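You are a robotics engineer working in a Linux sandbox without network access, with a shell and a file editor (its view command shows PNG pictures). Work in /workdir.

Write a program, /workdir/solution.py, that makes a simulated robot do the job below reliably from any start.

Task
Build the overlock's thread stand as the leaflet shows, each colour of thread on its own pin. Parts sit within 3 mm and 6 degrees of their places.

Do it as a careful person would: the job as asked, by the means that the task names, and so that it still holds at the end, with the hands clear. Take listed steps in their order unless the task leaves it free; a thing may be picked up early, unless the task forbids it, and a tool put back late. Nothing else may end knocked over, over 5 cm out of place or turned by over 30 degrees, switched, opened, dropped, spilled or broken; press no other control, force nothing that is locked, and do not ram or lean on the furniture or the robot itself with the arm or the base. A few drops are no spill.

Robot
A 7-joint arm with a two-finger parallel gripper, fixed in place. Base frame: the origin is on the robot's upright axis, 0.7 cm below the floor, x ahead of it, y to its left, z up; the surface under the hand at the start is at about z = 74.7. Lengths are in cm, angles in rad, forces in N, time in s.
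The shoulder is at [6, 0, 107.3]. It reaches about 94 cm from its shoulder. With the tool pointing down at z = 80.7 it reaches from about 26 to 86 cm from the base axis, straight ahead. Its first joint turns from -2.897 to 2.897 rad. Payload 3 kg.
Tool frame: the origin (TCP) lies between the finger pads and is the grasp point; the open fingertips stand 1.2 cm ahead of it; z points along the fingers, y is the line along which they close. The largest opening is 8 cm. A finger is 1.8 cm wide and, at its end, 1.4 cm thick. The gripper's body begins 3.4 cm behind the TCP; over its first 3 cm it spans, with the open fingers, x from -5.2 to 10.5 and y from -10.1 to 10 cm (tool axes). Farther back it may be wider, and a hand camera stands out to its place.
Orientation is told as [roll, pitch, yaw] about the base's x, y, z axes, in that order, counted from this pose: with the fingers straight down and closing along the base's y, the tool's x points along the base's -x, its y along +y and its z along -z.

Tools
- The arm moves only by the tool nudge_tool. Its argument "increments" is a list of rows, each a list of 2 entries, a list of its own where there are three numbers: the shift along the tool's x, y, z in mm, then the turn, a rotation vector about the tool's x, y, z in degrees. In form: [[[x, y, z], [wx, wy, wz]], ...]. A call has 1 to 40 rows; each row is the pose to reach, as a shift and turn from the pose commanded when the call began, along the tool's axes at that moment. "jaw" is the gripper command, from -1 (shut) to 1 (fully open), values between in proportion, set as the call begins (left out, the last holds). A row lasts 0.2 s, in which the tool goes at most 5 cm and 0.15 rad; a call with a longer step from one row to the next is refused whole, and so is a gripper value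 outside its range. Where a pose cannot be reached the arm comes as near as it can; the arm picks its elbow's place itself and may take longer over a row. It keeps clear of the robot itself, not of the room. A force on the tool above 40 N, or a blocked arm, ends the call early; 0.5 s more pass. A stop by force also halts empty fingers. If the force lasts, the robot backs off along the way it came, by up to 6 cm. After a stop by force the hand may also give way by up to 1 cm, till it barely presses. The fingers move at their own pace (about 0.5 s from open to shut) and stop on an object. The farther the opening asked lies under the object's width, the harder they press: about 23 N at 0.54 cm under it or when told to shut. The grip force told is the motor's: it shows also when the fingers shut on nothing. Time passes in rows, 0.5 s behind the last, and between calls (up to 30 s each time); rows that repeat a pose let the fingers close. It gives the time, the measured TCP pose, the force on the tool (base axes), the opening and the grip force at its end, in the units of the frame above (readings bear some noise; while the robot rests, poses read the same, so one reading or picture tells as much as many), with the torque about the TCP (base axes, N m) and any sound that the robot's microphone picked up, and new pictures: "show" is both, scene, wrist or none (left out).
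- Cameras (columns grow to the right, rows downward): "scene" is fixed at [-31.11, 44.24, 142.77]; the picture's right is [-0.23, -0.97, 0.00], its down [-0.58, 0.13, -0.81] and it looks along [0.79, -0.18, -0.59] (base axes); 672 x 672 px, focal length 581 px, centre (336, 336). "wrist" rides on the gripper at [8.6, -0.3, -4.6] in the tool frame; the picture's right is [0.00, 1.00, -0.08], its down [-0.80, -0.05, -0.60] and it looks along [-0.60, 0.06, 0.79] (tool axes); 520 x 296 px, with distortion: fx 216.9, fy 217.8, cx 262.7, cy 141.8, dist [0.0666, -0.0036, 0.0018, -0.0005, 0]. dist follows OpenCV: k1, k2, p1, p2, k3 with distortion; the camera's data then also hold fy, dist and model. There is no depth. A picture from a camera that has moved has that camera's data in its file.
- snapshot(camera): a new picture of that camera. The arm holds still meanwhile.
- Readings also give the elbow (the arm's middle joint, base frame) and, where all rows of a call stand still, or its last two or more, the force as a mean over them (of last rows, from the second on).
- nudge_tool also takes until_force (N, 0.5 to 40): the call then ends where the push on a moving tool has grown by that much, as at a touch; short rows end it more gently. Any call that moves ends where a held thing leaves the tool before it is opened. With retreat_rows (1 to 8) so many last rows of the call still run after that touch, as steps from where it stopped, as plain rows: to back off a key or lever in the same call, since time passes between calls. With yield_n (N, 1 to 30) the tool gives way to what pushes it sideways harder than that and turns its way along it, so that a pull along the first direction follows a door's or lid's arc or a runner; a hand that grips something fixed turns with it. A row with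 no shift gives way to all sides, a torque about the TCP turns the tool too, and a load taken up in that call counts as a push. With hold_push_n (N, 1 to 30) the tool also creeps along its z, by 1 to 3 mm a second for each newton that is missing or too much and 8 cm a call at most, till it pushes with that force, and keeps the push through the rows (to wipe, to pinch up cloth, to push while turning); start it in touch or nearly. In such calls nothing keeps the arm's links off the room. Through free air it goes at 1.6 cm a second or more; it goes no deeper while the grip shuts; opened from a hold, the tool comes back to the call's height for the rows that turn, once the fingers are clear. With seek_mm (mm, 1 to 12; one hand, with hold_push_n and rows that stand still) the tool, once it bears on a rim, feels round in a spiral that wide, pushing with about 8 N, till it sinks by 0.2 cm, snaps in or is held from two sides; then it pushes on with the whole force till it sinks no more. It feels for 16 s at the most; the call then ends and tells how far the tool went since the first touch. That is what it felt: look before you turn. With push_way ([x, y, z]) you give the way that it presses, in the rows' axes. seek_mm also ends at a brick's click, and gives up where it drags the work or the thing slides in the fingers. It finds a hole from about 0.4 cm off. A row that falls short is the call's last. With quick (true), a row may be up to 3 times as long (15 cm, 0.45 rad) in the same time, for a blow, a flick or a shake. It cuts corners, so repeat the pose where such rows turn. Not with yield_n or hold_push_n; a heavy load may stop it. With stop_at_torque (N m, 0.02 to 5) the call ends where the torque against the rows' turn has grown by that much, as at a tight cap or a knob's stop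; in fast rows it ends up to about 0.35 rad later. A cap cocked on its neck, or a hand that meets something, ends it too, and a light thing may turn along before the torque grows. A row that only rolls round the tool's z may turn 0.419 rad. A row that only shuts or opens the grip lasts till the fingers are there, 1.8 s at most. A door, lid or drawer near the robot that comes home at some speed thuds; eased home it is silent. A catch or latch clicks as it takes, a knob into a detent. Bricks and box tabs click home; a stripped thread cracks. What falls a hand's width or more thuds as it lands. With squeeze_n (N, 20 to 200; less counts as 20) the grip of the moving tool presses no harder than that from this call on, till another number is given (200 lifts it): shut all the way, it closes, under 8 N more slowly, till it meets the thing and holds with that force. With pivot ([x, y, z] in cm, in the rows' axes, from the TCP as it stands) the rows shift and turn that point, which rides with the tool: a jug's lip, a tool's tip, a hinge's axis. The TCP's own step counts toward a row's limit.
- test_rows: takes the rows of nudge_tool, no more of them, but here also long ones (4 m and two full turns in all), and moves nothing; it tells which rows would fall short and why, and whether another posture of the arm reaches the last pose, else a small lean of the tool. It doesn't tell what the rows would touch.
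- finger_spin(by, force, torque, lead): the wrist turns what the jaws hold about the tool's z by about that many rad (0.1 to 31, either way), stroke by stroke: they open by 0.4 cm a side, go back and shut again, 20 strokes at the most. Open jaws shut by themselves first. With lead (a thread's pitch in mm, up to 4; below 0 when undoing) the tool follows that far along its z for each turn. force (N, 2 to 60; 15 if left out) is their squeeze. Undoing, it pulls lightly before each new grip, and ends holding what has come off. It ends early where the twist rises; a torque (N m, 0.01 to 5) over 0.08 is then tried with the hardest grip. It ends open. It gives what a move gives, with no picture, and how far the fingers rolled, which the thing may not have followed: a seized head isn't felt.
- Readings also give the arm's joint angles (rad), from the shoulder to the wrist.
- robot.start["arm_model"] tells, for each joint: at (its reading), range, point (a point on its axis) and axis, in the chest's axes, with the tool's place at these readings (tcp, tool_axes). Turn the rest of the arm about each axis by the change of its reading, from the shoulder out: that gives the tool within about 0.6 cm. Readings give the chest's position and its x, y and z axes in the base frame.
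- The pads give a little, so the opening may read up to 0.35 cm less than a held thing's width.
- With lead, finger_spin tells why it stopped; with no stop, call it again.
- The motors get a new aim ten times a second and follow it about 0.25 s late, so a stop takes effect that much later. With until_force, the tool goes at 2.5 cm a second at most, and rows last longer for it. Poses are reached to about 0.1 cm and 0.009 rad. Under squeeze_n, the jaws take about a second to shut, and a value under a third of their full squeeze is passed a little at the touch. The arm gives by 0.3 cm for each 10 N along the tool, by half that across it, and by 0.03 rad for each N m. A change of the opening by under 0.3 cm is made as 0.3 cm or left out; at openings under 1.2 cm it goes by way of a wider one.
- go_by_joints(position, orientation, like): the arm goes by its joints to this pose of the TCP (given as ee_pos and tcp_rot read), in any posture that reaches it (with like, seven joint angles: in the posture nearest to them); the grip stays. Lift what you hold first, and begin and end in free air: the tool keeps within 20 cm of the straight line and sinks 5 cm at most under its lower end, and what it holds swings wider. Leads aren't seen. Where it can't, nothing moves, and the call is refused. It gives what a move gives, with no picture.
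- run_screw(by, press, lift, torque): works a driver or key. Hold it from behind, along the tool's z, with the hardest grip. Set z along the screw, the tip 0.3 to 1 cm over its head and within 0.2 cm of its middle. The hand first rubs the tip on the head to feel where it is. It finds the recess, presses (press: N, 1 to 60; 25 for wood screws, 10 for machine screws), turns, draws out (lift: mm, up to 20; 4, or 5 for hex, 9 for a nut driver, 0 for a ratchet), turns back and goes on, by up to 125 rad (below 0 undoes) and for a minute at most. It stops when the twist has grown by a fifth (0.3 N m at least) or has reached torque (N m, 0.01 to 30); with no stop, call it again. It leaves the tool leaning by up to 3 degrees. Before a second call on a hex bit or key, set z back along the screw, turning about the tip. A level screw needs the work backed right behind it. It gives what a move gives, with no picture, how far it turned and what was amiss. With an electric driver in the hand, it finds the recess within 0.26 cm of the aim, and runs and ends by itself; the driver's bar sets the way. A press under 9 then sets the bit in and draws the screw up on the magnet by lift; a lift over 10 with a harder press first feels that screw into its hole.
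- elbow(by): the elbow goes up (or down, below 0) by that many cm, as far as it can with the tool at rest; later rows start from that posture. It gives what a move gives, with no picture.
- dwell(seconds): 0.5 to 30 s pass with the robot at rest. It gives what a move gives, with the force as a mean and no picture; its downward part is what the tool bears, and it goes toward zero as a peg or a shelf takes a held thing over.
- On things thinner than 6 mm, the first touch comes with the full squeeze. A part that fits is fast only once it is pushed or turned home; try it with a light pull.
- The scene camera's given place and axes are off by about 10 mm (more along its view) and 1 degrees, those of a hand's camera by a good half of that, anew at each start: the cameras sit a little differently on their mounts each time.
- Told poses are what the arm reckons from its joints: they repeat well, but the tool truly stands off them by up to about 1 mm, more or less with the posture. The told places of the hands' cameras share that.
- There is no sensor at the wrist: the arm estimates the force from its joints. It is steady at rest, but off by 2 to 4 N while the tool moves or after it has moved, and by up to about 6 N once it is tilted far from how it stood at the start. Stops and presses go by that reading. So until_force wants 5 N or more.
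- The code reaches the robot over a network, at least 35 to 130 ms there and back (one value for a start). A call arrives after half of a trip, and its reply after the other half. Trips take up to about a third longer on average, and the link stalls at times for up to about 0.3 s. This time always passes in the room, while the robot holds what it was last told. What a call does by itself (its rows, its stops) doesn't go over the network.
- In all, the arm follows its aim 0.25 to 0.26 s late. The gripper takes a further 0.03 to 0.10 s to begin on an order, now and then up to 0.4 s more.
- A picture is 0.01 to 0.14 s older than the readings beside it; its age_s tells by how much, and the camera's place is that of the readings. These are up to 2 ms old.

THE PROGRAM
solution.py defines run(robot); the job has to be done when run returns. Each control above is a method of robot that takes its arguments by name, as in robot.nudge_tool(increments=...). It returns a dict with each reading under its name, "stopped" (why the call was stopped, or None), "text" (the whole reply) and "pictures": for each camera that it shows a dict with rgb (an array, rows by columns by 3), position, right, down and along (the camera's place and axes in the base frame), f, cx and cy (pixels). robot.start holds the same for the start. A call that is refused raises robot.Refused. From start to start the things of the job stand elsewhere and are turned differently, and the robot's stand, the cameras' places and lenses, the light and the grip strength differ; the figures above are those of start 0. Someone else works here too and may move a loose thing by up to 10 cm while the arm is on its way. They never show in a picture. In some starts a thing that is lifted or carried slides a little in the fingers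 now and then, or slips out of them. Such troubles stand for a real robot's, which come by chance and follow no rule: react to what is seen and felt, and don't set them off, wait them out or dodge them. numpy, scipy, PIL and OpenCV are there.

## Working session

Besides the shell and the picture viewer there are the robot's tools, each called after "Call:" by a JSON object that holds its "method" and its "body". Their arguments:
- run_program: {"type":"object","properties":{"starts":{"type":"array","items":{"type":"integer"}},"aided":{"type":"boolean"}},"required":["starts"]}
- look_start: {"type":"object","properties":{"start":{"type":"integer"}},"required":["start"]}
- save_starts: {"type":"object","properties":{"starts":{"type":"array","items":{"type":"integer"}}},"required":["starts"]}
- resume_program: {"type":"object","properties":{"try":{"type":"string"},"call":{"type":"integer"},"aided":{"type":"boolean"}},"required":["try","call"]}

Start 0 reads:
time: 0.0
ee_pos: [43.54, 28.73, 102.98]
tcp_rot: [0.0, 0.0, 0.002]
wrist_force: [0.0, 0.0, 0.0]
moment: [0.0, 0.0, 0.0]
gripper_width: 8.02
gripper_force: 0.0
joint angles: [0.653, -0.173, 0.0, 2.381, 0.0, 0.935, 0.651]
elbow: [8.1, 1.6, 139.79]
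chest position: [-0.0, 0.01, 107.3]
chest axes: [[1.0, -0.0001, 0.0], [0.0001, 1.0, 0.0], [0.0, 0.0, 1.0]]
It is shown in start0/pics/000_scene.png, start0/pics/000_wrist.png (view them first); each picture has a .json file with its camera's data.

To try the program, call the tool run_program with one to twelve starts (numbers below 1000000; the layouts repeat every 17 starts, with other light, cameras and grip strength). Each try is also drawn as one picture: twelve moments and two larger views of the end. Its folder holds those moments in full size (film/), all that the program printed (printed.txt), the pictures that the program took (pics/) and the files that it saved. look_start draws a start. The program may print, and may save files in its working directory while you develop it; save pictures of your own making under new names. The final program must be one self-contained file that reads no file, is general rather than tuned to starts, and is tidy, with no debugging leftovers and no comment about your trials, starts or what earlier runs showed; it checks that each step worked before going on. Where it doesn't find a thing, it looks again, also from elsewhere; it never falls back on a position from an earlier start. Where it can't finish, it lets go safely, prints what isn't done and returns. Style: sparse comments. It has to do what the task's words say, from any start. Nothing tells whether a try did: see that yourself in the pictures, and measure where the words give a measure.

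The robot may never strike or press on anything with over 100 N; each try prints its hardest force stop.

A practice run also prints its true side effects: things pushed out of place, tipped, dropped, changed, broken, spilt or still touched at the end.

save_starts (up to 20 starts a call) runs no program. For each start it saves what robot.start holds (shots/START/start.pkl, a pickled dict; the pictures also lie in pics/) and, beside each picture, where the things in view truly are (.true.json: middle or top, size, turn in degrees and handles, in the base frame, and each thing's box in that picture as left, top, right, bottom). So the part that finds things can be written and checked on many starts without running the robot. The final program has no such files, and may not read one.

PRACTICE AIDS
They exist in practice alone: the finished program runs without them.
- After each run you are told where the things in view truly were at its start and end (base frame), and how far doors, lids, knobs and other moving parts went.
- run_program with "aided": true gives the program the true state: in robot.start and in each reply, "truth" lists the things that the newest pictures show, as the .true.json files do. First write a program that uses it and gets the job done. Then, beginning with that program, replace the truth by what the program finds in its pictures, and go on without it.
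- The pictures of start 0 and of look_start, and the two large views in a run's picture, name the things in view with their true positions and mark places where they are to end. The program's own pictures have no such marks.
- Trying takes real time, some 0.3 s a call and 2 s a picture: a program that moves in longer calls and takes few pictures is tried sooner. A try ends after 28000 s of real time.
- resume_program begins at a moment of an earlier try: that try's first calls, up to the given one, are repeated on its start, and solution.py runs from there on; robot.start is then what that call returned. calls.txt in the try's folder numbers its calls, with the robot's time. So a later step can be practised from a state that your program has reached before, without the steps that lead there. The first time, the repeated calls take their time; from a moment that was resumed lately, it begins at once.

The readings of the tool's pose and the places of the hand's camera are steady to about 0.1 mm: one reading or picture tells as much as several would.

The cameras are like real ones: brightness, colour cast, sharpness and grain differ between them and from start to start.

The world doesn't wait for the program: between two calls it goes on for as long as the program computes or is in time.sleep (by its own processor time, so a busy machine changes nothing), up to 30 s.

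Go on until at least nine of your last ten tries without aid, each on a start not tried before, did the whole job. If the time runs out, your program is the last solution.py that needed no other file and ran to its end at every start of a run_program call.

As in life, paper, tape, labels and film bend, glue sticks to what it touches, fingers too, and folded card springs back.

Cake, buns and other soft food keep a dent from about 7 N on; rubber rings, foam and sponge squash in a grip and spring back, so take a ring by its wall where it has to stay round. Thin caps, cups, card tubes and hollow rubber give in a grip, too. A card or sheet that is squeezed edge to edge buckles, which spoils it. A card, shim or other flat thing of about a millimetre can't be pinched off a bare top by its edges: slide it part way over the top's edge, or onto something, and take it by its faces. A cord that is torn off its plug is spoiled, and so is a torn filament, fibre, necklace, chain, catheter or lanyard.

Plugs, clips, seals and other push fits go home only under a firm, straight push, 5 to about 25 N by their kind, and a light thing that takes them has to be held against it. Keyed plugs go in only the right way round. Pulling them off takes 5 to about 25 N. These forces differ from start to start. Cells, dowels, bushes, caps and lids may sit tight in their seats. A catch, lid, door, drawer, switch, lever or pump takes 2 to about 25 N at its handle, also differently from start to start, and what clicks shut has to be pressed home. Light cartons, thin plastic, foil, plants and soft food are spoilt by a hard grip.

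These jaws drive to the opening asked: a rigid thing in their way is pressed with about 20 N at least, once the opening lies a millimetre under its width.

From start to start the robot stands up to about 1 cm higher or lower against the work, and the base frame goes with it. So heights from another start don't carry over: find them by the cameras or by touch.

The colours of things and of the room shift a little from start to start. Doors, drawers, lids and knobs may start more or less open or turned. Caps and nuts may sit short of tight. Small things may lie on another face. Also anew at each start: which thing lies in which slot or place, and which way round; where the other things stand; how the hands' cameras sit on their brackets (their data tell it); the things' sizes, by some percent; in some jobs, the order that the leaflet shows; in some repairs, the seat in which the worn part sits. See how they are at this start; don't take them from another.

```bash
cd /workdir; ls -laR . | head -50; cat start0/pics/*.json
```

```text
.:
total 16
drwxr-xr-x  4 agent agent 4096 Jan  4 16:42 .
drwxr-xr-x 22 root  root  4096 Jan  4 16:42 ..
drwxr-xr-x  2 agent agent 4096 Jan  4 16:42 pics
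drwxr-xr-x  3 agent agent 4096 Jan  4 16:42 start0

./pics:
total 8
drwxr-xr-x 2 agent agent 4096 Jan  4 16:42 .
drwxr-xr-x 4 agent agent 4096 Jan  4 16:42 ..

./start0:
total 12
drwxr-xr-x 3 agent agent 4096 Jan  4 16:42 .
drwxr-xr-x 4 agent agent 4096 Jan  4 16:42 ..
drwxr-xr-x 2 agent agent 4096 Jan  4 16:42 pics

./start0/pics:
total 932
drwxr-xr-x 2 agent agent   4096 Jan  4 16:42 .
drwxr-xr-x 3 agent agent   4096 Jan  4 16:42 ..
-rw-r--r-- 1 agent agent    198 Jan  1  1970 000_scene.json
-rw-r--r-- 1 agent agent 683185 Jan  1  1970 000_scene.png
-rw-r--r-- 1 agent agent    274 Jan  1  1970 000_wrist.json
-rw-r--r-- 1 agent agent 251516 Jan  1  1970 000_wrist.png
{"position": [-31.11, 44.24, 142.77], "right": [-0.2276, -0.9738, 0.0], "down": [-0.5758, 0.1346, -0.8065], "along": [0.7853, -0.1836, -0.5913], "f": 581.2, "cx": 336.0, "cy": 336.0, "age_s": 0.119}{"position": [34.87, 28.5, 107.67], "right": [0.0008, 0.9968, 0.0797], "down": [0.7978, -0.0487, 0.6009], "along": [0.6029, 0.0631, -0.7954], "f": 216.9, "cx": 262.7, "cy": 141.8, "fy": 217.8, "dist": [0.0666, -0.0036, 0.0018, -0.0005, 0], "model": "radial", "age_s": 0.122}
```

View /workdir/start0/pics/000_scene.png

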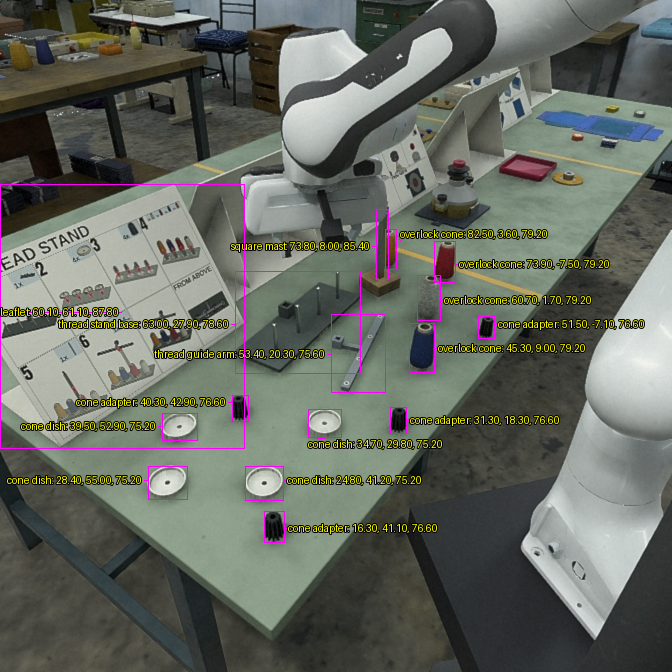

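View /workdir/start0/pics/000_wrist.png

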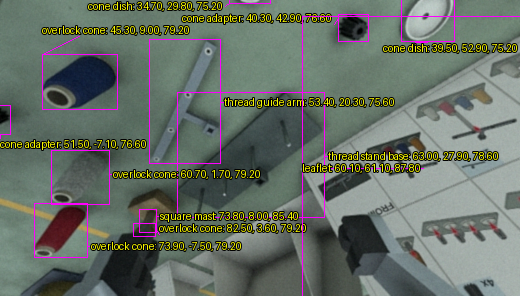

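Call:
{"method": "save_starts", "body": {"starts": [0,1,2,3,4,5,6,7,8,9,10,11,12,13,14,15,16,17,18,19]}}

```text
shots/0: start.pkl, pics/000_scene.true.json, pics/000_wrist.true.json
shots/1: start.pkl, pics/000_scene.true.json, pics/000_wrist.true.json
shots/2: start.pkl, pics/000_scene.true.json, pics/000_wrist.true.json
shots/3: start.pkl, pics/000_scene.true.json, pics/000_wrist.true.json
shots/4: start.pkl, pics/000_scene.true.json, pics/000_wrist.true.json
shots/5: start.pkl, pics/000_scene.true.json, pics/000_wrist.true.json
shots/6: start.pkl, pics/000_scene.true.json, pics/000_wrist.true.json
shots/7: start.pkl, pics/000_scene.true.json, pics/000_wrist.true.json
shots/8: start.pkl, pics/000_scene.true.json, pics/000_wrist.true.json
shots/9: start.pkl, pics/000_scene.true.json, pics/000_wrist.true.json
shots/10: start.pkl, pics/000_scene.true.json, pics/000_wrist.true.json
shots/11: start.pkl, pics/000_scene.true.json, pics/000_wrist.true.json
shots/12: start.pkl, pics/000_scene.true.json, pics/000_wrist.true.json
shots/13: start.pkl, pics/000_scene.true.json, pics/000_wrist.true.json
shots/14: start.pkl, pics/000_scene.true.json, pics/000_wrist.true.json
shots/15: start.pkl, pics/000_scene.true.json, pics/000_wrist.true.json
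shots/16: start.pkl, pics/000_scene.true.json, pics/000_wrist.true.json
shots/17: start.pkl, pics/000_scene.true.json, pics/000_wrist.true.json
shots/18: start.pkl, pics/000_scene.true.json, pics/000_wrist.true.json
shots/19: start.pkl, pics/000_scene.true.json, pics/000_wrist.true.json
```

```bash
cd /workdir; ls -R shots | head -30; cat shots/0/pics/*.true.json; nproc; free -g; python -c "import cv2,scipy,numpy,sys;print(cv2.__version__,scipy.__version__,numpy.__version__,sys.version)"; pip list 2>/dev/null
```

```text
shots:
0
1
10
11
12
13
14
15
16
17
18
19
2
3
4
5
6
7
8
9

shots/0:
pics
start.pkl

shots/0/pics:
000_scene.json
000_scene.png
000_scene.true.json
{"time_s": 0.0, "things": [{"name": "thread stand base", "centre": [63.0, 27.9, 78.6], "size": [29.6, 10.7, 7.9], "yaw": -46.0, "tilt": 0, "foot_top_z": [74.7, 82.6], "box": [235, 271, 360, 373]}, {"name": "cone dish", "centre": [34.7, 29.8, 75.2], "size": [5.4, 5.4, 0.9], "yaw": 115.0, "tilt": 0, "foot_top_z": [74.7, 75.6], "box": [308, 409, 341, 437]}, {"name": "cone adapter", "centre": [16.3, 41.1, 76.6], "size": [2.7, 2.7, 3.7], "yaw": -134.0, "tilt": 0, "foot_top_z": [74.7, 78.5], "box": [264, 511, 284, 542]}, {"name": "overlock cone", "centre": [82.5, 3.6, 79.2], "size": [4.5, 4.5, 8.9], "yaw": 83.0, "tilt": 0, "foot_top_z": [74.7, 83.6], "box": [385, 229, 396, 269]}, {"name": "cone dish", "centre": [28.4, 55.0, 75.2], "size": [5.4, 5.4, 0.9], "yaw": -166.0, "tilt": 0, "foot_top_z": [74.7, 75.6], "box": [148, 466, 187, 499]}, {"name": "cone adapter", "centre": [51.5, -7.1, 76.6], "size": [2.7, 2.7, 3.7], "yaw": 103.0, "tilt": 0, "foot_top_z": [74.7, 78.5], "box": [478, 316, 494, 338]}, {"name": "overlock cone", "centre": [45.3, 9.0, 79.2], "size": [4.5, 4.5, 8.9], "yaw": -38.0, "tilt": 0, "foot_top_z":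 [74.7, 83.6], "box": [409, 323, 434, 372]}, {"name": "cone dish", "centre": [39.5, 52.9, 75.2], "size": [5.4, 5.4, 0.9], "yaw": 40.0, "tilt": 0, "foot_top_z": [74.7, 75.6], "box": [162, 413, 197, 440]}, {"name": "cone adapter", "centre": [31.3, 18.3, 76.6], "size": [2.7, 2.7, 3.7], "yaw": -42.0, "tilt": 0, "foot_top_z": [74.7, 78.5], "box": [390, 407, 406, 433]}, {"name": "overlock cone", "centre": [73.9, -7.5, 79.2], "size": [4.5, 4.5, 8.9], "yaw": -157.0, "tilt": 0, "foot_top_z": [74.7, 83.6], "box": [434, 241, 455, 282]}, {"name": "cone dish", "centre": [24.8, 41.2, 75.2], "size": [5.4, 5.4, 0.9], "yaw": 122.0, "tilt": 0, "foot_top_z": [74.7, 75.6], "box": [245, 466, 283, 500]}, {"name": "cone adapter", "centre": [40.3, 42.9, 76.6], "size": [2.7, 2.7, 3.7], "yaw": 16.0, "tilt": 0, "foot_top_z": [74.7, 78.5], "box": [232, 395, 248, 421]}, {"name": "overlock cone", "centre": [60.7, 1.7, 79.2], "size": [4.5, 4.5, 8.9], "yaw": -70.0, "tilt": 0, "foot_top_z": [74.7, 83.6], "box": [417, 275, 440, 320]}, {"name": "square mast", "centre": [73.8, 8.0, 85.4], "size": [1.3, 1.3, 19.8], "yaw": 31.0, "tilt": 0, "foot_top_z": [75.5, 95.3], "box": [376, 209, 388, 279]}, {"name": "thread guide arm", "centre": [53.4, 20.3, 75.6], "size": [24.0, 7.2, 1.9], "yaw": -33.0, "tilt": 0, "foot_top_z": [74.7, 76.6], "box": [331, 314, 385, 392]}, {"name": "leaflet", "centre": [60.1, 61.1, 87.8], "size": [41.6, 19.1, 26.3], "yaw": -50.0, "tilt": 0, "foot_top_z": [74.7, 101.0], "box": [0, 184, 244, 448]}]}{"time_s": 0.0, "things": [{"name": "thread stand base", "centre": [63.0, 27.9, 78.6], "size": [29.6, 10.7, 7.9], "yaw": -46.0, "tilt": 0, "foot_top_z": [74.7, 82.6], "box": [177, 92, 324, 217]}, {"name": "cone dish", "centre": [34.7, 29.8, 75.2], "size": [5.4, 5.4, 0.9], "yaw": 115.0, "tilt":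 0, "foot_top_z": [74.7, 75.6], "box": [229, -12, 270, 3]}, {"name": "cone adapter", "centre": [16.3, 41.1, 76.6], "size": [2.7, 2.7, 3.7], "yaw": -134.0, "tilt": 0, "foot_top_z": [74.7, 78.5]}, {"name": "overlock cone", "centre": [82.5, 3.6, 79.2], "size": [4.5, 4.5, 8.9], "yaw": 83.0, "tilt": 0, "foot_top_z": [74.7, 83.6], "box": [133, 223, 155, 236]}, {"name": "cone dish", "centre": [28.4, 55.0, 75.2], "size": [5.4, 5.4, 0.9], "yaw": -166.0, "tilt": 0, "foot_top_z": [74.7, 75.6]}, {"name": "cone adapter", "centre": [51.5, -7.1, 76.6], "size": [2.7, 2.7, 3.7], "yaw": 103.0, "tilt": 0, "foot_top_z": [74.7, 78.5], "box": [-25, 105, 10, 134]}, {"name": "overlock cone", "centre": [45.3, 9.0, 79.2], "size": [4.5, 4.5, 8.9], "yaw": -38.0, "tilt": 0, "foot_top_z": [74.7, 83.6], "box": [42, 54, 117, 109]}, {"name": "cone dish", "centre": [39.5, 52.9, 75.2], "size": [5.4, 5.4, 0.9], "yaw": 40.0, "tilt": 0, "foot_top_z": [74.7, 75.6], "box": [401, -11, 454, 41]}, {"name": "cone adapter", "centre": [31.3, 18.3, 76.6], "size": [2.7, 2.7, 3.7], "yaw": -42.0, "tilt": 0, "foot_top_z": [74.7, 78.5]}, {"name": "overlock cone", "centre": [73.9, -7.5, 79.2], "size": [4.5, 4.5, 8.9], "yaw": -157.0, "tilt": 0, "foot_top_z": [74.7, 83.6], "box": [34, 203, 87, 257]}, {"name": "cone dish", "centre": [24.8, 41.2, 75.2], "size": [5.4, 5.4, 0.9], "yaw": 122.0, "tilt": 0, "foot_top_z": [74.7, 75.6]}, {"name": "cone adapter", "centre": [40.3, 42.9, 76.6], "size": [2.7, 2.7, 3.7], "yaw": 16.0, "tilt": 0, "foot_top_z": [74.7, 78.5], "box": [338, 14, 368, 41]}, {"name": "overlock cone", "centre": [60.7, 1.7, 79.2], "size": [4.5, 4.5, 8.9], "yaw": -70.0, "tilt": 0, "foot_top_z": [74.7, 83.6], "box": [51, 150, 109, 204]}, {"name": "square mast", "centre": [73.8, 8.0, 85.4], "size": [1.3, 1.3, 19.8], "yaw":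 31.0, "tilt": 0, "foot_top_z": [75.5, 95.3], "box": [139, 209, 156, 232]}, {"name": "thread guide arm", "centre": [53.4, 20.3, 75.6], "size": [24.0, 7.2, 1.9], "yaw": -33.0, "tilt": 0, "foot_top_z": [74.7, 76.6], "box": [149, 39, 220, 163]}, {"name": "leaflet", "centre": [60.1, 61.1, 87.8], "size": [41.6, 19.1, 26.3], "yaw": -50.0, "tilt": 0, "foot_top_z": [74.7, 101.0], "box": [302, 16, 556, 310]}]}2
               total        used        free      shared  buff/cache   available
Mem:               3           0           3           0           0           3
Swap:              0           0           0
4.12.0 1.16.1 2.3.5 3.13.15 (main, Aug  5 2026, 12:25:43) [GCC 15.3.0]
```

```bash
cd /workdir; cat > tmp1.py <<'E'
import pickle,json,cv2,numpy as np
s=pickle.load(open('shots/0/start.pkl','rb'))
for k,v in s.items():
    if k=='pictures':
        for c,p in v.items(): print(c,{a:(b if a!='rgb' else b.shape) for a,b in p.items()})
    else: print(k,v)
for g in range(5):
    ims=[]
    for i in range(4*g,4*g+4):
        s=pickle.load(open(f'shots/{i}/start.pkl','rb'))
        im=s['pictures']['scene']['rgb'][...,::-1].copy()
        cv2.putText(im,str(i),(10,660),0,1,(0,255,255),2)
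        ims.append(im)
    cv2.imwrite(f'pics/g{g}.png',np.vstack([np.hstack(ims[:2]),np.hstack(ims[2:])]))
for i in range(20):
    s=pickle.load(open(f'shots/{i}/start.pkl','rb'))
    t=json.load(open(f'shots/{i}/pics/000_scene.true.json'))['things']
    print(i,s['ee_pos'],s['tcp_rot'],s['pictures']['scene']['position'],s['pictures']['scene']['along'],s['pictures']['scene']['f'])
    for x in sorted(t,key=lambda x:x['name']): print('   ',x['name'],x['centre'],x['size'],x['yaw'],x['tilt'],x['foot_top_z'],x.get('box'))
E
python tmp1.py > out1.txt; head -c 22000 out1.txt
```

```text
stopped None
text time: 0.0
ee_pos: [43.54, 28.73, 102.98]
tcp_rot: [0.0, 0.0, 0.002]
wrist_force: [0.0, 0.0, 0.0]
moment: [0.0, 0.0, 0.0]
gripper_width: 8.02
gripper_force: 0.0
joint angles: [0.653, -0.173, 0.0, 2.381, 0.0, 0.935, 0.651]
elbow: [8.1, 1.6, 139.79]
chest position: [-0.0, 0.01, 107.3]
chest axes: [[1.0, -0.0001, 0.0], [0.0001, 1.0, 0.0], [0.0, 0.0, 1.0]]
time 0.0
ee_pos [43.54, 28.73, 102.98]
tcp_rot [0.0, 0.0, 0.002]
wrist_force [0.0, 0.0, 0.0]
moment [0.0, 0.0, 0.0]
gripper_width 8.02
gripper_force 0.0
joint angles [0.653, -0.173, 0.0, 2.381, 0.0, 0.935, 0.651]
elbow [8.1, 1.6, 139.79]
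chest position [-0.0, 0.01, 107.3]
chest axes [[1.0, -0.0001, 0.0], [0.0001, 1.0, 0.0], [0.0, 0.0, 1.0]]
scene {'position': array([-31.11,  44.24, 142.77]), 'right': array([-0.2276, -0.9738,  0.    ]), 'down': array([-0.5758,  0.1346, -0.8065]), 'along': array([ 0.7853, -0.1836, -0.5913]), 'f': 581.2, 'cx': 336.0, 'cy': 336.0, 'age_s': 0.119, 'rgb': (672, 672, 3)}
wrist {'position': array([ 34.87,  28.5 , 107.67]), 'right': array([8.000e-04, 9.968e-01, 7.970e-02]), 'down': array([ 0.7978, -0.0487,  0.6009]), 'along': array([ 0.6029,  0.0631, -0.7954]), 'f': 216.9, 'cx': 262.7, 'cy': 141.8, 'fy': 217.8, 'dist': array([ 0.0666, -0.0036,  0.0018, -0.0005,  0.    ]), 'model': 'radial', 'age_s': 0.122, 'rgb': (296, 520, 3)}
arm_model {'at': [0.65363, -0.17349, -0.0007, 2.38011, 0.00087, 0.93532, 0.65031], 'range': [[-2.86234, 2.86234], [-1.72788, 1.72788], [-2.86234, 2.86234], [0.10472, 3.03687], [-2.86234, 2.86234], [-0.57596, 3.12414], [-3.64774, 2.07694]], 'point': [[6.0, 0.0, 0.0], [6.0, 0.0, 0.0], [1.67, -3.32, 31.13], [8.13, 1.62, 32.55], [36.56, 23.37, 16.39], [36.56, 23.37, 16.39], [43.54, 28.71, 5.68]], 'axis': [[0.0, 0.0, 1.0], [-0.6081, 0.7939, 0.0], [-0.137, -0.1049, 0.985], [-0.6075, 0.7943, 0.0001], [0.6391, 0.4888, -0.5938], [-0.6071, 0.7946, 0.0008], [-0.0007, 0.0005, -1.0]], 'slides': [False, False, False, False, False, False, False], 'tcp': [43.54, 28.72, -4.32], 'tool_axes': [[-1.0, -0.0021, 0.0007], [-0.0021, 1.0, 0.0005], [-0.0007, 0.0005, -1.0]]}
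0 [43.54, 28.73, 102.98] [0.0, 0.0, 0.002] [-31.11  44.24 142.77] [ 0.7853 -0.1836 -0.5913] 581.2
    cone adapter [16.3, 41.1, 76.6] [2.7, 2.7, 3.7] -134.0 0 [74.7, 78.5] [264, 511, 284, 542]
    cone adapter [51.5, -7.1, 76.6] [2.7, 2.7, 3.7] 103.0 0 [74.7, 78.5] [478, 316, 494, 338]
    cone adapter [31.3, 18.3, 76.6] [2.7, 2.7, 3.7] -42.0 0 [74.7, 78.5] [390, 407, 406, 433]
    cone adapter [40.3, 42.9, 76.6] [2.7, 2.7, 3.7] 16.0 0 [74.7, 78.5] [232, 395, 248, 421]
    cone dish [34.7, 29.8, 75.2] [5.4, 5.4, 0.9] 115.0 0 [74.7, 75.6] [308, 409, 341, 437]
    cone dish [28.4, 55.0, 75.2] [5.4, 5.4, 0.9] -166.0 0 [74.7, 75.6] [148, 466, 187, 499]
    cone dish [39.5, 52.9, 75.2] [5.4, 5.4, 0.9] 40.0 0 [74.7, 75.6] [162, 413, 197, 440]
    cone dish [24.8, 41.2, 75.2] [5.4, 5.4, 0.9] 122.0 0 [74.7, 75.6] [245, 466, 283, 500]
    leaflet [60.1, 61.1, 87.8] [41.6, 19.1, 26.3] -50.0 0 [74.7, 101.0] [0, 184, 244, 448]
    overlock cone [82.5, 3.6, 79.2] [4.5, 4.5, 8.9] 83.0 0 [74.7, 83.6] [385, 229, 396, 269]
    overlock cone [45.3, 9.0, 79.2] [4.5, 4.5, 8.9] -38.0 0 [74.7, 83.6] [409, 323, 434, 372]
    overlock cone [73.9, -7.5, 79.2] [4.5, 4.5, 8.9] -157.0 0 [74.7, 83.6] [434, 241, 455, 282]
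    overlock cone [60.7, 1.7, 79.2] [4.5, 4.5, 8.9] -70.0 0 [74.7, 83.6] [417, 275, 440, 320]
    square mast [73.8, 8.0, 85.4] [1.3, 1.3, 19.8] 31.0 0 [75.5, 95.3] [376, 209, 388, 279]
    thread guide arm [53.4, 20.3, 75.6] [24.0, 7.2, 1.9] -33.0 0 [74.7, 76.6] [331, 314, 385, 392]
    thread stand base [63.0, 27.9, 78.6] [29.6, 10.7, 7.9] -46.0 0 [74.7, 82.6] [235, 271, 360, 373]
1 [43.45, 20.84, 105.38] [0.0, -0.003, 0.005] [-22.83  46.53 163.  ] [ 0.661   0.0094 -0.7503] 549.0
    cone adapter [58.7, 38.4, 77.0] [3.1, 3.1, 4.3] 172.0 0 [74.9, 79.2] [373, 311, 387, 333]
    cone adapter [39.9, 32.9, 77.0] [3.1, 3.1, 4.3] -155.0 0 [74.9, 79.2] [403, 382, 420, 405]
    cone adapter [26.5, 50.1, 77.0] [3.1, 3.1, 4.3] 28.0 0 [74.9, 79.2] [311, 439, 328, 465]
    cone adapter [79.5, 25.2, 77.0] [3.1, 3.1, 4.3] -52.0 0 [74.9, 79.2] [426, 250, 440, 271]
    cone dish [21.6, 43.7, 75.4] [6.3, 6.3, 1.1] 23.0 0 [74.9, 76.0] [337, 464, 373, 500]
    cone dish [33.4, 72.4, 75.4] [6.3, 6.3, 1.1] -14.0 0 [74.9, 76.0] [186, 403, 221, 434]
    cone dish [30.9, 39.6, 75.4] [6.3, 6.3, 1.1] 95.0 0 [74.9, 76.0] [360, 420, 395, 452]
    cone dish [19.9, 62.4, 75.4] [6.3, 6.3, 1.1] 178.0 0 [74.9, 76.0] [228, 469, 265, 506]
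    overlock cone [71.5, 59.4, 80.0] [5.2, 5.2, 10.3] 97.0 0 [74.9, 85.2] [278, 247, 301, 291]
    overlock cone [44.9, 27.7, 80.0] [5.2, 5.2, 10.3] -87.0 0 [74.9, 85.2] [423, 341, 452, 388]
    overlock cone [68.2, 34.6, 80.0] [5.2, 5.2, 10.3] -144.0 0 [74.9, 85.2] [385, 260, 409, 304]
    overlock cone [58.5, 14.6, 80.0] [5.2, 5.2, 10.3] -92.0 0 [74.9, 85.2] [479, 293, 508, 339]
    square mast [77.1, 43.3, 87.2] [1.5, 1.5, 22.9] -151.0 0 [75.7, 98.7] [355, 184, 367, 265]
    thread guide arm [43.6, 49.7, 76.0] [27.7, 8.3, 2.2] -36.0 0 [74.9, 77.0] [290, 342, 382, 439]
    thread stand base [52.6, 58.7, 79.4] [34.2, 12.3, 9.1] -44.0 0 [74.9, 84.0] [202, 289, 362, 407]
2 [37.67, -30.61, 109.11] [0.0, 0.0, 0.0] [  1.41  63.97 174.9 ] [ 0.4716 -0.5719 -0.6712] 727.8
    cone adapter [77.5, 12.3, 75.9] [2.8, 2.8, 3.9] -168.0 0 [73.9, 77.8] [191, 410, 208, 434]
    cone adapter [49.2, -36.8, 75.9] [2.8, 2.8, 3.9] 113.0 0 [73.9, 77.8] [469, 334, 484, 356]
    cone adapter [56.9, -6.9, 75.9] [2.8, 2.8, 3.9] -61.0 0 [73.9, 77.8] [347, 402, 362, 426]
    cone adapter [85.6, -27.7, 75.9] [2.8, 2.8, 3.9] 159.0 0 [73.9, 77.8] [304, 286, 317, 307]
    cone dish [53.4, -26.8, 74.4] [5.7, 5.7, 1.0] 180.0 0 [73.9, 74.9] [417, 356, 446, 379]
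    cone dish [77.0, 19.1, 74.4] [5.7, 5.7, 1.0] 76.0 0 [73.9, 74.9] [157, 437, 190, 465]
    cone dish [57.1, 20.7, 74.4] [5.7, 5.7, 1.0] -88.0 0 [73.9, 74.9] [230, 501, 266, 534]
    cone dish [54.9, 9.1, 74.4] [5.7, 5.7, 1.0] 161.0 0 [73.9, 74.9] [289, 464, 323, 494]
    mast block [65.0, -31.3, 75.3] [6.9, 6.9, 2.7] -73.0 0 [73.9, 76.7] [376, 310, 418, 347]
    overlock cone [79.1, -44.8, 78.6] [4.7, 4.7, 9.3] 144.0 0 [73.9, 83.2] [371, 240, 392, 282]
    overlock cone [57.0, -50.7, 78.6] [4.7, 4.7, 9.3] -109.0 0 [73.9, 83.2] [469, 265, 492, 308]
    overlock cone [58.2, -36.5, 78.6] [4.7, 4.7, 9.3] -81.0 0 [73.9, 83.2] [427, 295, 451, 340]
    overlock cone [45.1, -42.3, 78.6] [4.7, 4.7, 9.3] -141.0 0 [73.9, 83.2] [497, 307, 523, 352]
    square mast [65.0, -31.3, 85.1] [1.4, 1.4, 20.8] 107.0 0 [74.7, 95.5] [393, 246, 406, 327]
    thread guide arm [64.0, -7.0, 74.9] [25.1, 7.5, 2.0] -104.0 0 [73.9, 75.9] [276, 377, 390, 445]
    thread stand base [79.0, -7.0, 78.0] [31.0, 11.2, 8.2] -86.0 0 [73.9, 82.1] [193, 308, 335, 426]
3 [46.74, 1.48, 108.39] [-0.003, -0.002, -0.002] [ -8.57  69.72 151.13] [ 0.5525 -0.4396 -0.7081] 607.2
    cone adapter [45.4, 8.9, 75.2] [2.8, 2.8, 3.9] -119.0 0 [73.2, 77.2] [413, 318, 425, 341]
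    cone adapter [27.0, 43.3, 75.2] [2.8, 2.8, 3.9] -40.0 0 [73.2, 77.2] [320, 494, 340, 524]
    cone adapter [34.2, 35.5, 75.2] [2.8, 2.8, 3.9] 178.0 0 [73.2, 77.2] [332, 432, 351, 460]
    cone adapter [60.9, 2.3, 75.2] [2.8, 2.8, 3.9] -29.0 0 [73.2, 77.2] [380, 262, 394, 285]
    cone dish [20.4, 30.8, 73.7] [5.7, 5.7, 1.0] 143.0 0 [73.2, 74.2] [407, 478, 448, 516]
    cone dish [34.6, 20.8, 73.7] [5.7, 5.7, 1.0] 115.0 0 [73.2, 74.2] [393, 388, 428, 418]
    cone dish [37.4, 51.2, 73.7] [5.7, 5.7, 1.0] 76.0 0 [73.2, 74.2] [222, 474, 262, 512]
    cone dish [11.6, 42.3, 73.7] [5.7, 5.7, 1.0] -42.0 0 [73.2, 74.2] [388, 572, 434, 620]
    overlock cone [68.5, 0.0, 77.9] [4.7, 4.7, 9.3] 104.0 0 [73.2, 82.6] [360, 218, 383, 264]
    overlock cone [55.3, -3.0, 77.9] [4.7, 4.7, 9.3] 56.0 0 [73.2, 82.6] [415, 242, 440, 290]
    overlock cone [74.5, -12.6, 77.9] [4.7, 4.7, 9.3] -120.0 0 [73.2, 82.6] [387, 185, 408, 229]
    overlock cone [41.8, 15.2, 77.9] [4.7, 4.7, 9.3] 105.0 0 [73.2, 82.6] [392, 320, 420, 372]
    square mast [74.1, 17.6, 84.4] [1.4, 1.4, 20.8] 43.0 0 [74.0, 94.8] [277, 182, 291, 270]
    thread guide arm [49.8, 20.4, 74.2] [25.1, 7.6, 2.0] -44.0 0 [73.2, 75.2] [331, 302, 379, 408]
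    thread stand base [54.4, 35.8, 77.4] [31.0, 11.2, 8.2] -53.0 0 [73.2, 81.5] [199, 299, 321, 455]
4 [42.2, -3.77, 109.4] [0.0, 0.0, 0.0] [-72.81  67.16 165.53] [ 0.7881 -0.1309 -0.6015] 711.4
    cone adapter [21.8, 60.7, 75.3] [2.8, 2.8, 3.9] 173.0 0 [73.4, 77.3] [273, 399, 289, 424]
    cone adapter [23.8, 66.0, 75.3] [2.8, 2.8, 3.9] 45.0 0 [73.4, 77.3] [244, 396, 259, 420]
    cone adapter [36.2, 44.2, 75.3] [2.8, 2.8, 3.9] 14.0 0 [73.4, 77.3] [346, 342, 360, 364]
    cone adapter [71.3, 47.2, 75.3] [2.8, 2.8, 3.9] -142.0 0 [73.4, 77.3] [306, 255, 318, 274]
    cone dish [23.4, 49.3, 73.9] [5.7, 5.7, 1.0] 18.0 0 [73.4, 74.4] [325, 391, 356, 415]
    cone dish [13.6, 51.9, 73.9] [5.7, 5.7, 1.0] 14.0 0 [73.4, 74.4] [320, 429, 352, 456]
    cone dish [5.0, 66.8, 73.9] [5.7, 5.7, 1.0] 61.0 0 [73.4, 74.4] [239, 476, 274, 507]
    cone dish [25.8, 79.2, 73.9] [5.7, 5.7, 1.0] 76.0 0 [73.4, 74.4] [163, 402, 195, 427]
    overlock cone [64.3, 20.4, 78.0] [4.7, 4.7, 9.3] -130.0 0 [73.4, 82.7] [418, 238, 438, 279]
    overlock cone [56.0, 42.9, 78.0] [4.7, 4.7, 9.3] 47.0 0 [73.4, 82.7] [331, 266, 352, 309]
    overlock cone [59.8, 31.4, 78.0] [4.7, 4.7, 9.3] -76.0 0 [73.4, 82.7] [377, 252, 398, 295]
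    overlock cone [49.3, 30.5, 78.0] [4.7, 4.7, 9.3] 70.0 0 [73.4, 82.7] [392, 277, 413, 321]
    square mast [68.1, 56.7, 84.6] [1.4, 1.4, 20.8] -14.0 0 [74.2, 95.0] [266, 197, 277, 274]
    thread guide arm [38.7, 52.3, 74.4] [25.2, 7.6, 2.0] -27.0 0 [73.4, 75.3] [293, 320, 347, 400]
    thread stand base [45.9, 65.7, 77.5] [31.1, 11.2, 8.3] -52.0 0 [73.4, 81.6] [168, 290, 313, 389]
5 [48.55, 1.15, 103.77] [-0.003, -0.003, 0.002] [ -5.67  62.03 152.51] [ 0.6281 -0.3785 -0.6799] 582.2
    cone adapter [41.1, 52.8, 75.7] [3.0, 3.0, 4.2] 165.0 0 [73.7, 77.8] [223, 498, 245, 528]
    cone adapter [32.1, 51.3, 75.7] [3.0, 3.0, 4.2] 90.0 0 [73.7, 77.8] [258, 543, 280, 575]
    cone adapter [70.8, -0.1, 75.7] [3.0, 3.0, 4.2] -26.0 0 [73.7, 77.8] [402, 280, 416, 302]
    cone adapter [50.3, 32.4, 75.7] [3.0, 3.0, 4.2] 17.0 0 [73.7, 77.8] [315, 402, 332, 429]
    cone dish [51.2, 40.6, 74.2] [6.1, 6.1, 1.0] 66.0 0 [73.7, 74.7] [260, 421, 296, 453]
    cone dish [34.9, 40.3, 74.2] [6.1, 6.1, 1.0] -36.0 0 [73.7, 74.7] [308, 492, 348, 531]
    cone dish [40.2, 25.7, 74.2] [6.1, 6.1, 1.0] 6.0 0 [73.7, 74.7] [370, 430, 408, 463]
    cone dish [54.9, 55.5, 74.2] [6.1, 6.1, 1.0] -50.0 0 [73.7, 74.7] [165, 441, 205, 475]
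    mast block [80.1, 5.3, 75.1] [7.3, 7.3, 2.9] -38.0 0 [73.6, 76.6] [347, 261, 383, 294]
    overlock cone [86.3, -16.3, 78.6] [5.0, 5.0, 9.9] -124.0 0 [73.6, 83.6] [417, 202, 439, 246]
    overlock cone [43.3, 18.3, 78.6] [5.0, 5.0, 9.9] -30.0 0 [73.6, 83.6] [400, 373, 431, 427]
    overlock cone [90.4, 7.8, 78.6] [5.0, 5.0, 9.9] 59.0 0 [73.6, 83.6] [321, 222, 343, 267]
    overlock cone [58.5, -0.1, 78.6] [5.0, 5.0, 9.9] 113.0 0 [73.6, 83.6] [433, 289, 460, 338]
    square mast [80.1, 5.3, 85.6] [1.5, 1.5, 22.2] 142.0 0 [74.5, 96.7] [362, 188, 372, 275]
    thread guide arm [61.6, 17.0, 74.7] [26.8, 8.1, 2.1] -38.0 0 [73.6, 75.7] [343, 305, 390, 406]
    thread stand base [70.3, 29.4, 78.0] [33.1, 11.9, 8.8] -65.0 0 [73.6, 82.4] [206, 283, 358, 412]
6 [38.67, 22.4, 104.1] [0.0, 0.0, 0.001] [-36.41  39.73 148.58] [ 0.7291 -0.0336 -0.6836] 554.6
    cone adapter [34.6, 17.5, 76.7] [2.9, 2.9, 4.1] 26.0 0 [74.7, 78.7] [428, 314, 445, 339]
    cone adapter [33.8, 46.0, 76.7] [2.9, 2.9, 4.1] -4.0 0 [74.7, 78.7] [272, 320, 288, 346]
    cone adapter [66.9, 4.7, 76.7] [2.9, 2.9, 4.1] -140.0 0 [74.7, 78.7] [466, 214, 475, 236]
    cone adapter [55.1, -1.5, 76.7] [2.9, 2.9, 4.1] 63.0 0 [74.7, 78.7] [501, 245, 517, 268]
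    cone dish [20.7, 66.9, 75.2] [5.9, 5.9, 1.0] -149.0 0 [74.7, 75.7] [130, 383, 168, 415]
    cone dish [5.8, 52.5, 75.2] [5.9, 5.9, 1.0] -9.0 0 [74.7, 75.7] [209, 457, 251, 496]
    cone dish [28.2, 55.0, 75.2] [5.9, 5.9, 1.0] 52.0 0 [74.7, 75.7] [209, 348, 244, 377]
    cone dish [40.5, 71.9, 75.2] [5.9, 5.9, 1.0] 127.0 0 [74.7, 75.7] [125, 304, 159, 329]
    mast block [68.2, 21.8, 76.1] [7.1, 7.1, 2.8] -34.0 0 [74.7, 77.5] [370, 208, 413, 242]
    overlock cone [25.6, 33.6, 79.5] [4.9, 4.9, 9.6] -136.0 0 [74.7, 84.3] [338, 327, 366, 381]
    overlock cone [44.6, 24.2, 79.5] [4.9, 4.9, 9.6] -90.0 0 [74.7, 84.3] [381, 255, 407, 305]
    overlock cone [58.3, 9.7, 79.5] [4.9, 4.9, 9.6] -16.0 0 [74.7, 84.3] [442, 214, 468, 261]
    overlock cone [73.7, 31.9, 79.5] [4.9, 4.9, 9.6] 97.0 0 [74.7, 84.3] [335, 177, 356, 222]
    square mast [68.2, 21.8, 86.2] [1.4, 1.4, 21.5] 65.0 0 [75.5, 97.0] [388, 162, 402, 222]
    thread guide arm [44.9, 34.0, 75.7] [25.9, 7.8, 2.0] -31.0 0 [74.7, 76.7] [320, 263, 386, 347]
    thread stand base [51.8, 43.5, 78.9] [32.0, 11.6, 8.5] -43.0 0 [74.7, 83.2] [216, 221, 365, 329]
7 [50.28, 20.67, 108.24] [0.0, 0.0, 0.0] [-58.75  66.76 178.6 ] [ 0.6837 -0.1292 -0.7183] 845.9
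    cone adapter [21.8, 46.6, 77.0] [3.0, 3.0, 4.2] -76.0 0 [74.9, 79.1] [353, 402, 372, 431]
    cone adapter [20.3, 37.7, 77.0] [3.0, 3.0, 4.2] 177.0 0 [74.9, 79.1] [411, 402, 430, 432]
    cone adapter [56.3, 18.2, 77.0] [3.0, 3.0, 4.2] 65.0 0 [74.9, 79.1] [467, 243, 484, 269]
    cone adapter [51.5, 37.5, 77.0] [3.0, 3.0, 4.2] 101.0 0 [74.9, 79.1] [372, 270, 389, 297]
    cone dish [19.9, 74.4, 75.4] [6.1, 6.1, 1.1] -170.0 0 [74.9, 76.0] [163, 437, 205, 474]
    cone dish [6.1, 71.3, 75.4] [6.1, 6.1, 1.1] 63.0 0 [74.9, 76.0] [189, 511, 233, 552]
    cone dish [2.1, 53.0, 75.4] [6.1, 6.1, 1.1] -29.0 0 [74.9, 76.0] [323, 516, 367, 558]
    cone dish [13.5, 43.1, 75.4] [6.1, 6.1, 1.1] 91.0 0 [74.9, 76.0] [376, 443, 417, 480]
    mast block [63.8, 48.4, 76.4] [7.4, 7.4, 2.9] -47.0 0 [74.9, 77.9] [284, 228, 338, 271]
    overlock cone [39.8, 32.6, 79.9] [5.0, 5.0, 10.0] -152.0 0 [74.9, 84.9] [408, 286, 438, 342]
    overlock cone [54.9, 27.3, 79.9] [5.0, 5.0, 10.0] -59.0 0 [74.9, 84.9] [417, 227, 445, 281]
    overlock cone [33.1, 40.8, 79.9] [5.0, 5.0, 10.0] 72.0 0 [74.9, 84.9] [369, 319, 400, 376]
    overlock cone [73.0, 40.7, 79.9] [5.0, 5.0, 10.0] -21.0 0 [74.9, 84.9] [330, 175, 355, 227]
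    square mast [63.8, 48.4, 86.9] [1.5, 1.5, 22.3] 124.0 0 [75.7, 98.0] [304, 149, 316, 247]
    thread guide arm [34.2, 50.8, 76.0] [26.9, 8.1, 2.1] -41.0 0 [74.9, 77.0] [290, 322, 378, 434]
    thread stand base [41.6, 61.3, 79.3] [33.2, 12.0, 8.8] -44.0 0 [74.9, 83.7] [164, 271, 338, 421]
8 [38.0, 41.14, 106.37] [0.0, 0.0, 0.0] [ 98.39 -38.48 176.75] [-0.3457  0.6343 -0.6915] 923.2
    cone adapter [25.0, 73.9, 76.1] [3.0, 3.0, 4.2] -92.0 0 [74.1, 78.2] [259, 227, 275, 253]
    cone adapter [20.5, 44.2, 76.1] [3.0, 3.0, 4.2] 77.0 0 [74.1, 78.2] [138, 315, 158, 345]
    cone adapter [47.8, 29.2, 76.1] [3.0, 3.0, 4.2] 17.0 0 [74.1, 78.2] [232, 439, 253, 472]
    cone adapter [32.3, 67.0, 76.1] [3.0, 3.0, 4.2] 18.0 0 [74.1, 78.2] [274, 259, 291, 287]
    cone dish [5.3, 56.6, 74.6] [6.0, 6.0, 1.0] 24.0 0 [74.1, 75.1] [103, 254, 138, 279]
    cone dish [33.3, 39.1, 74.6] [6.0, 6.0, 1.0] -115.0 0 [74.1, 75.1] [177, 366, 217, 399]
    cone dish [34.4, 82.0, 74.6] [6.0, 6.0, 1.0] 57.0 0 [74.1, 75.1] [317, 225, 350, 249]
    cone dish [16.6, 73.4, 74.6] [6.0, 6.0, 1.0] 177.0 0 [74.1, 75.1] [210, 223, 243, 246]
    overlock cone [78.7, 21.0, 79.0] [5.0, 5.0, 9.9] 74.0 0 [74.1, 84.0] [399, 545, 440, 614]
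    overlock cone [72.3, 37.5, 79.0] [5.0, 5.0, 9.9] 61.0 0 [74.1, 84.0] [407, 433, 444, 499]
    overlock cone [65.5, 29.2, 79.0] [5.0, 5.0, 9.9] 84.0 0 [74.1, 84.0] [335, 457, 373, 524]
    overlock cone [61.2, 19.8, 79.0] [5.0, 5.0, 9.9] -160.0 0 [74.1, 84.0] [272, 496, 311, 564]
    square mast [82.5, 49.7, 85.9] [1.5, 1.5, 22.1] 108.0 0 [74.9, 97.0] [521, 335, 554, 447]
    thread guide arm [47.2, 46.0, 75.1] [26.7, 8.0, 2.1] -42.0 0 [74.1, 76.1] [249, 331, 325, 457]
    thread stand base [55.9, 59.4, 78.4] [32.9, 11.9, 8.8] -35.0 0 [74.1, 82.8] [309, 270, 473, 432]
9 [52.11, -2.45, 105.06] [0.0, 0.0, 0.0] [ -4.5   66.27 142.96] [ 0.6165 -0.4834 -0.6214] 556.3
    cone adapter [47.4, 10.9, 76.4] [3.1, 3.1, 4.3] -79.0 0 [74.2, 78.5] [393, 353, 410, 380]
    cone adapter [74.0, 0.3, 76.4] [3.1, 3.1, 4.3] 26.0 0 [74.2, 78.5] [346, 271, 360, 294]
    cone adapter [65.7, -7.9, 76.4] [3.1, 3.1, 4.3] -141.0 0 [74.2, 78.5] [399, 274, 413, 297]
    cone adapter [72.4, -17.9, 76.4] [3.1, 3.1, 4.3] 92.0 0 [74.2, 78.5] [419, 248, 424, 268]
    cone dish [45.3, 51.3, 74.7] [6.2, 6.2, 1.1] -78.0 0 [74.2, 75.3] [186, 478, 231, 519]
    cone dish [49.9, 43.5, 74.7] [6.2, 6.2, 1.1] 117.0 0 [74.2, 75.3] [218, 434, 259, 470]
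    cone dish [43.5, 37.9, 74.7] [6.2, 6.2, 1.1] -97.0 0 [74.2, 75.3] [271, 442, 312, 478]
    cone dish [38.5, 19.6, 74.7] [6.2, 6.2, 1.1] -62.0 0 [74.2, 75.3] [382, 407, 420, 439]
    overlock cone [48.2, 4.2, 79.3] [5.2, 5.2, 10.2] 58.0 0 [74.2, 84.4] [411, 309, 440, 364]
    overlock cone [77.2, -27.2, 79.3] [5.2, 5.2, 10.2] 80.0 0 [74.2, 84.4] [420, 204, 442, 249]
    overlock cone [70.0, -12.4, 79.3] [5.2, 5.2, 10.2] 160.0 0 [74.2, 84.4] [396, 235, 420, 282]
    overlock cone [92.6, -8.0, 79.3] [5.2, 5.2, 10.2] 143.0 0 [74.2, 84.4] [320, 205, 341, 249]
    square mast [86.5, 4.7, 86.4] [1.5, 1.5, 22.7] -21.0 0 [75.1, 97.8] [295, 174, 307, 264]
    thread guide arm [58.9, 16.2, 75.3] [27.5, 8.3, 2.1] -66.0 0 [74.2, 76.4] [315, 315, 388, 408]
    thread stand base [71.6, 24.7, 78.7] [33.9, 12.2, 9.0] -43.0 0 [74.2, 83.2] [214, 266, 306, 400]
10 [39.43, -22.74, 107.56] [0.0, 0.0, 0.0] [-23.04  44.88 193.32] [ 0.582  -0.1939 -0.7897] 718.5
    cone adapter [40.7, 30.4, 75.7] [3.0, 3.0, 4.2] 89.0 0 [73.6, 77.8] [294, 457, 310, 480]
    cone adapter [78.2, 3.3, 75.7] [3.0, 3.0, 4.2] -144.0 0 [73.6, 77.8] [363, 281, 376, 302]
    cone adapter [55.4, 0.5, 75.7] [3.0, 3.0, 4.2] -68.0 0 [73.6, 77.8] [413, 355, 428, 377]
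    cone adapter [89.4, -9.9, 75.7] [3.0, 3.0, 4.2] -12.0 0 [73.6, 77.8] [399, 235, 412, 255]
    cone dish [49.0, 38.6, 74.1] [6.1, 6.1, 1.1] 131.0 0 [73.6, 74.6] [231, 431, 264, 462]
    cone dish [33.5, 44.8, 74.1] [6.1, 6.1, 1.1] -34.0 0 [73.6, 74.6] [217, 512, 252, 547]
    cone dish [56.3, 46.7, 74.1] [6.1, 6.1, 1.1] -40.0 0 [73.6, 74.6] [181, 412, 214, 442]
    cone dish [45.4, 23.9, 74.1] [6.1, 6.1, 1.1] 116.0 0 [73.6, 74.6] [311, 426, 344, 456]
    overlock cone [79.1, -9.7, 78.6] [5.1, 5.1, 10.0] 100.0 0 [73.6, 83.6] [411, 245, 434, 288]
    overlock cone [92.4, 19.6, 78.6] [5.1, 5.1, 10.0] -99.0 0 [73.6, 83.6] [271, 235, 293, 277]
    overlock cone [51.7, 14.5, 78.6] [5.1, 5.1, 10.0] 34.0 0 [73.6, 83.6] [350, 368, 376, 412]
    overlock cone [70.5, -12.9, 78.6] [5.1, 5.1, 10.0] -130.0 0 [73.6, 83.6] [439, 268, 464, 311]
    square mast [90.4, 3.3, 85.6] [1.5, 1.5, 22.4] 47.0 0 [74.4, 96.8] [347, 180, 357, 255]
    thread guide arm [62.7, 17.6, 74.6] [27.1, 8.1, 2.1] -47.0 0 [73.6, 75.7] [307, 323, 377, 422]
    thread stand base [74.4, 23.8, 78.0] [33.4, 12.1, 8.9] -66.0 0 [73.6, 82.5] [206, 276, 361, 389]
11 [8.82, 40.25, 106.92] [0.0, 0.002, 0.0] [ 43.7  -45.14 142.73] [-0.0483  0.8149 -0.5775] 845.3
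    cone adapter [9.5, 67.6, 75.1] [2.9, 2.9, 4.1] -154.0 0 [73.1, 77.2] [151, 248, 171, 279]
    cone adapter [20.4, 30.4, 75.1] [2.9, 2.9, 4.1] 54.0 0 [73.1, 77.2] [169, 403, 195, 442]
    cone adapter [25.8, 35.3, 75.1] [2.9, 2.9, 4.1] -9.0 0 [73.1, 77.2] [221, 379, 244, 417]
    cone adapter [34.8, 26.5, 75.1] [2.9, 2.9, 4.1] -156.0 0 [73.1, 77.2] [286, 428, 310, 469]
    cone dish [16.3, 50.8, 73.6] [6.0, 6.0, 1.0] -20.0 0 [73.1, 74.1] [161, 318, 205, 348]
    cone dish [5.9, 56.5, 73.6] [6.0, 6.0, 1.0] -99.0 0 [73.1, 74.1] [100, 296, 142, 324]
    cone dish [18.2, 71.5, 73.6] [6.0, 6.0, 1.0] 139.0 0 [73.1, 74.1] [201, 248, 239, 272]
    cone dish [14.2, 40.0, 73.6] [6.0, 6.0, 1.0] 12.0 0 [73.1, 74.1] [127, 364, 174, 398]
    overlock cone [60.5, 8.3, 78.0] [4.9, 4.9, 9.8] 156.0 0 [73.1, 82.8] [519, 518, 576, 614]
    overlock cone [40.5, 16.9, 78.0] [4.9, 4.9, 9.8] -89.0 0 [73.1, 82.8] [320, 449, 366, 538]
    overlock cone [67.8, 42.4, 78.0] [4.9, 4.9, 9.8] 145.0 0 [73.1, 82.8] [543, 315, 586, 392]
    overlock cone [50.7, 21.0, 78.0] [4.9, 4.9, 9.8] -115.0 0 [73.1, 82.8] [414, 425, 460, 512]
    square mast [60.1, 35.8, 84.8] [1.4, 1.4, 21.8] 124.0 0 [73.9, 95.7] [501, 254, 536, 403]
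    thread guide arm [36.3, 38.2, 74.1] [26.4, 7.9, 2.1] -38.0 0 [73.1, 75.1] [224, 359, 388, 460]
    thread stand base [42.1, 52.3, 77.4] [32.5, 11.7, 8.6] -21.0 0 [73.1, 81.7] [245, 271, 489, 383]
12 [36.72, 42.28, 106.58] [0.002, 0.0, -0.002] [-115.7    81.65  175.22] [ 0.8393 -0.0908 -0.536 ] 923.2
    cone adapter [22.7, 39.0, 75.3] [2.6, 2.6, 3.7] -16.0 0 [73.5, 77.2] [466, 356, 481, 379]
    cone adapter [6.9, 68.0, 75.3] [2.6, 2.6, 3.7] 49.0 0 [73.5, 77.2] [321, 416, 336, 441]
    cone adapter [14.0, 43.7, 75.3] [2.6, 2.6, 3.7] 159.0 0 [73.5, 77.2] [452, 385, 467, 409]
    cone adapter [21.7, 47.8, 75.3] [2.6, 2.6, 3.7] 14.0 0 [73.5, 77.2] [422, 361, 436, 384]
    cone dish [3.7, 58.4, 73.9] [5.4, 5.4, 0.9] -43.0 0 [73.5, 74.4] [371, 431, 403, 455]
    cone dish [-5.9, 80.3, 73.9] [5.4, 5.4, 0.9] 50.0 0 [73.5, 74.4] [241, 475, 276, 502]
    cone dish [-7.4, 58.1, 73.9] [5.4, 5.4, 0.9] 91.0 0 [73.5, 74.4] [382, 474, 416, 501]
    cone dish [-2.7, 71.5, 73.9] [5.4, 5.4, 0.9] -153.0 0 [73.5, 74.4] [296, 459, 329, 485]
    mast block [49.5, 49.8, 74.8] [6.5, 6.5, 2.6] -26.0 0 [73.5, 76.0] [379, 283, 414, 313]
    overlock cone [39.5, 62.9, 77.9] [4.4, 4.4, 8.8] 86.0 0 [73.5, 82.2] [328, 291, 350, 336]
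    overlock cone [61.4, 52.1, 77.9] [4.4, 4.4, 8.8] 22.0 0 [73.5, 82.2] [367, 238, 387, 280]
    overlock cone [38.3, 55.0, 77.9] [4.4, 4.4, 8.8] 28.0 0 [73.5, 82.2] [367, 293, 390, 338]
    overlock cone [63.8, 33.9, 77.9] [4.4, 4.4, 8.8] -115.0 0 [73.5, 82.2] [445, 231, 466, 272]
    square m
```

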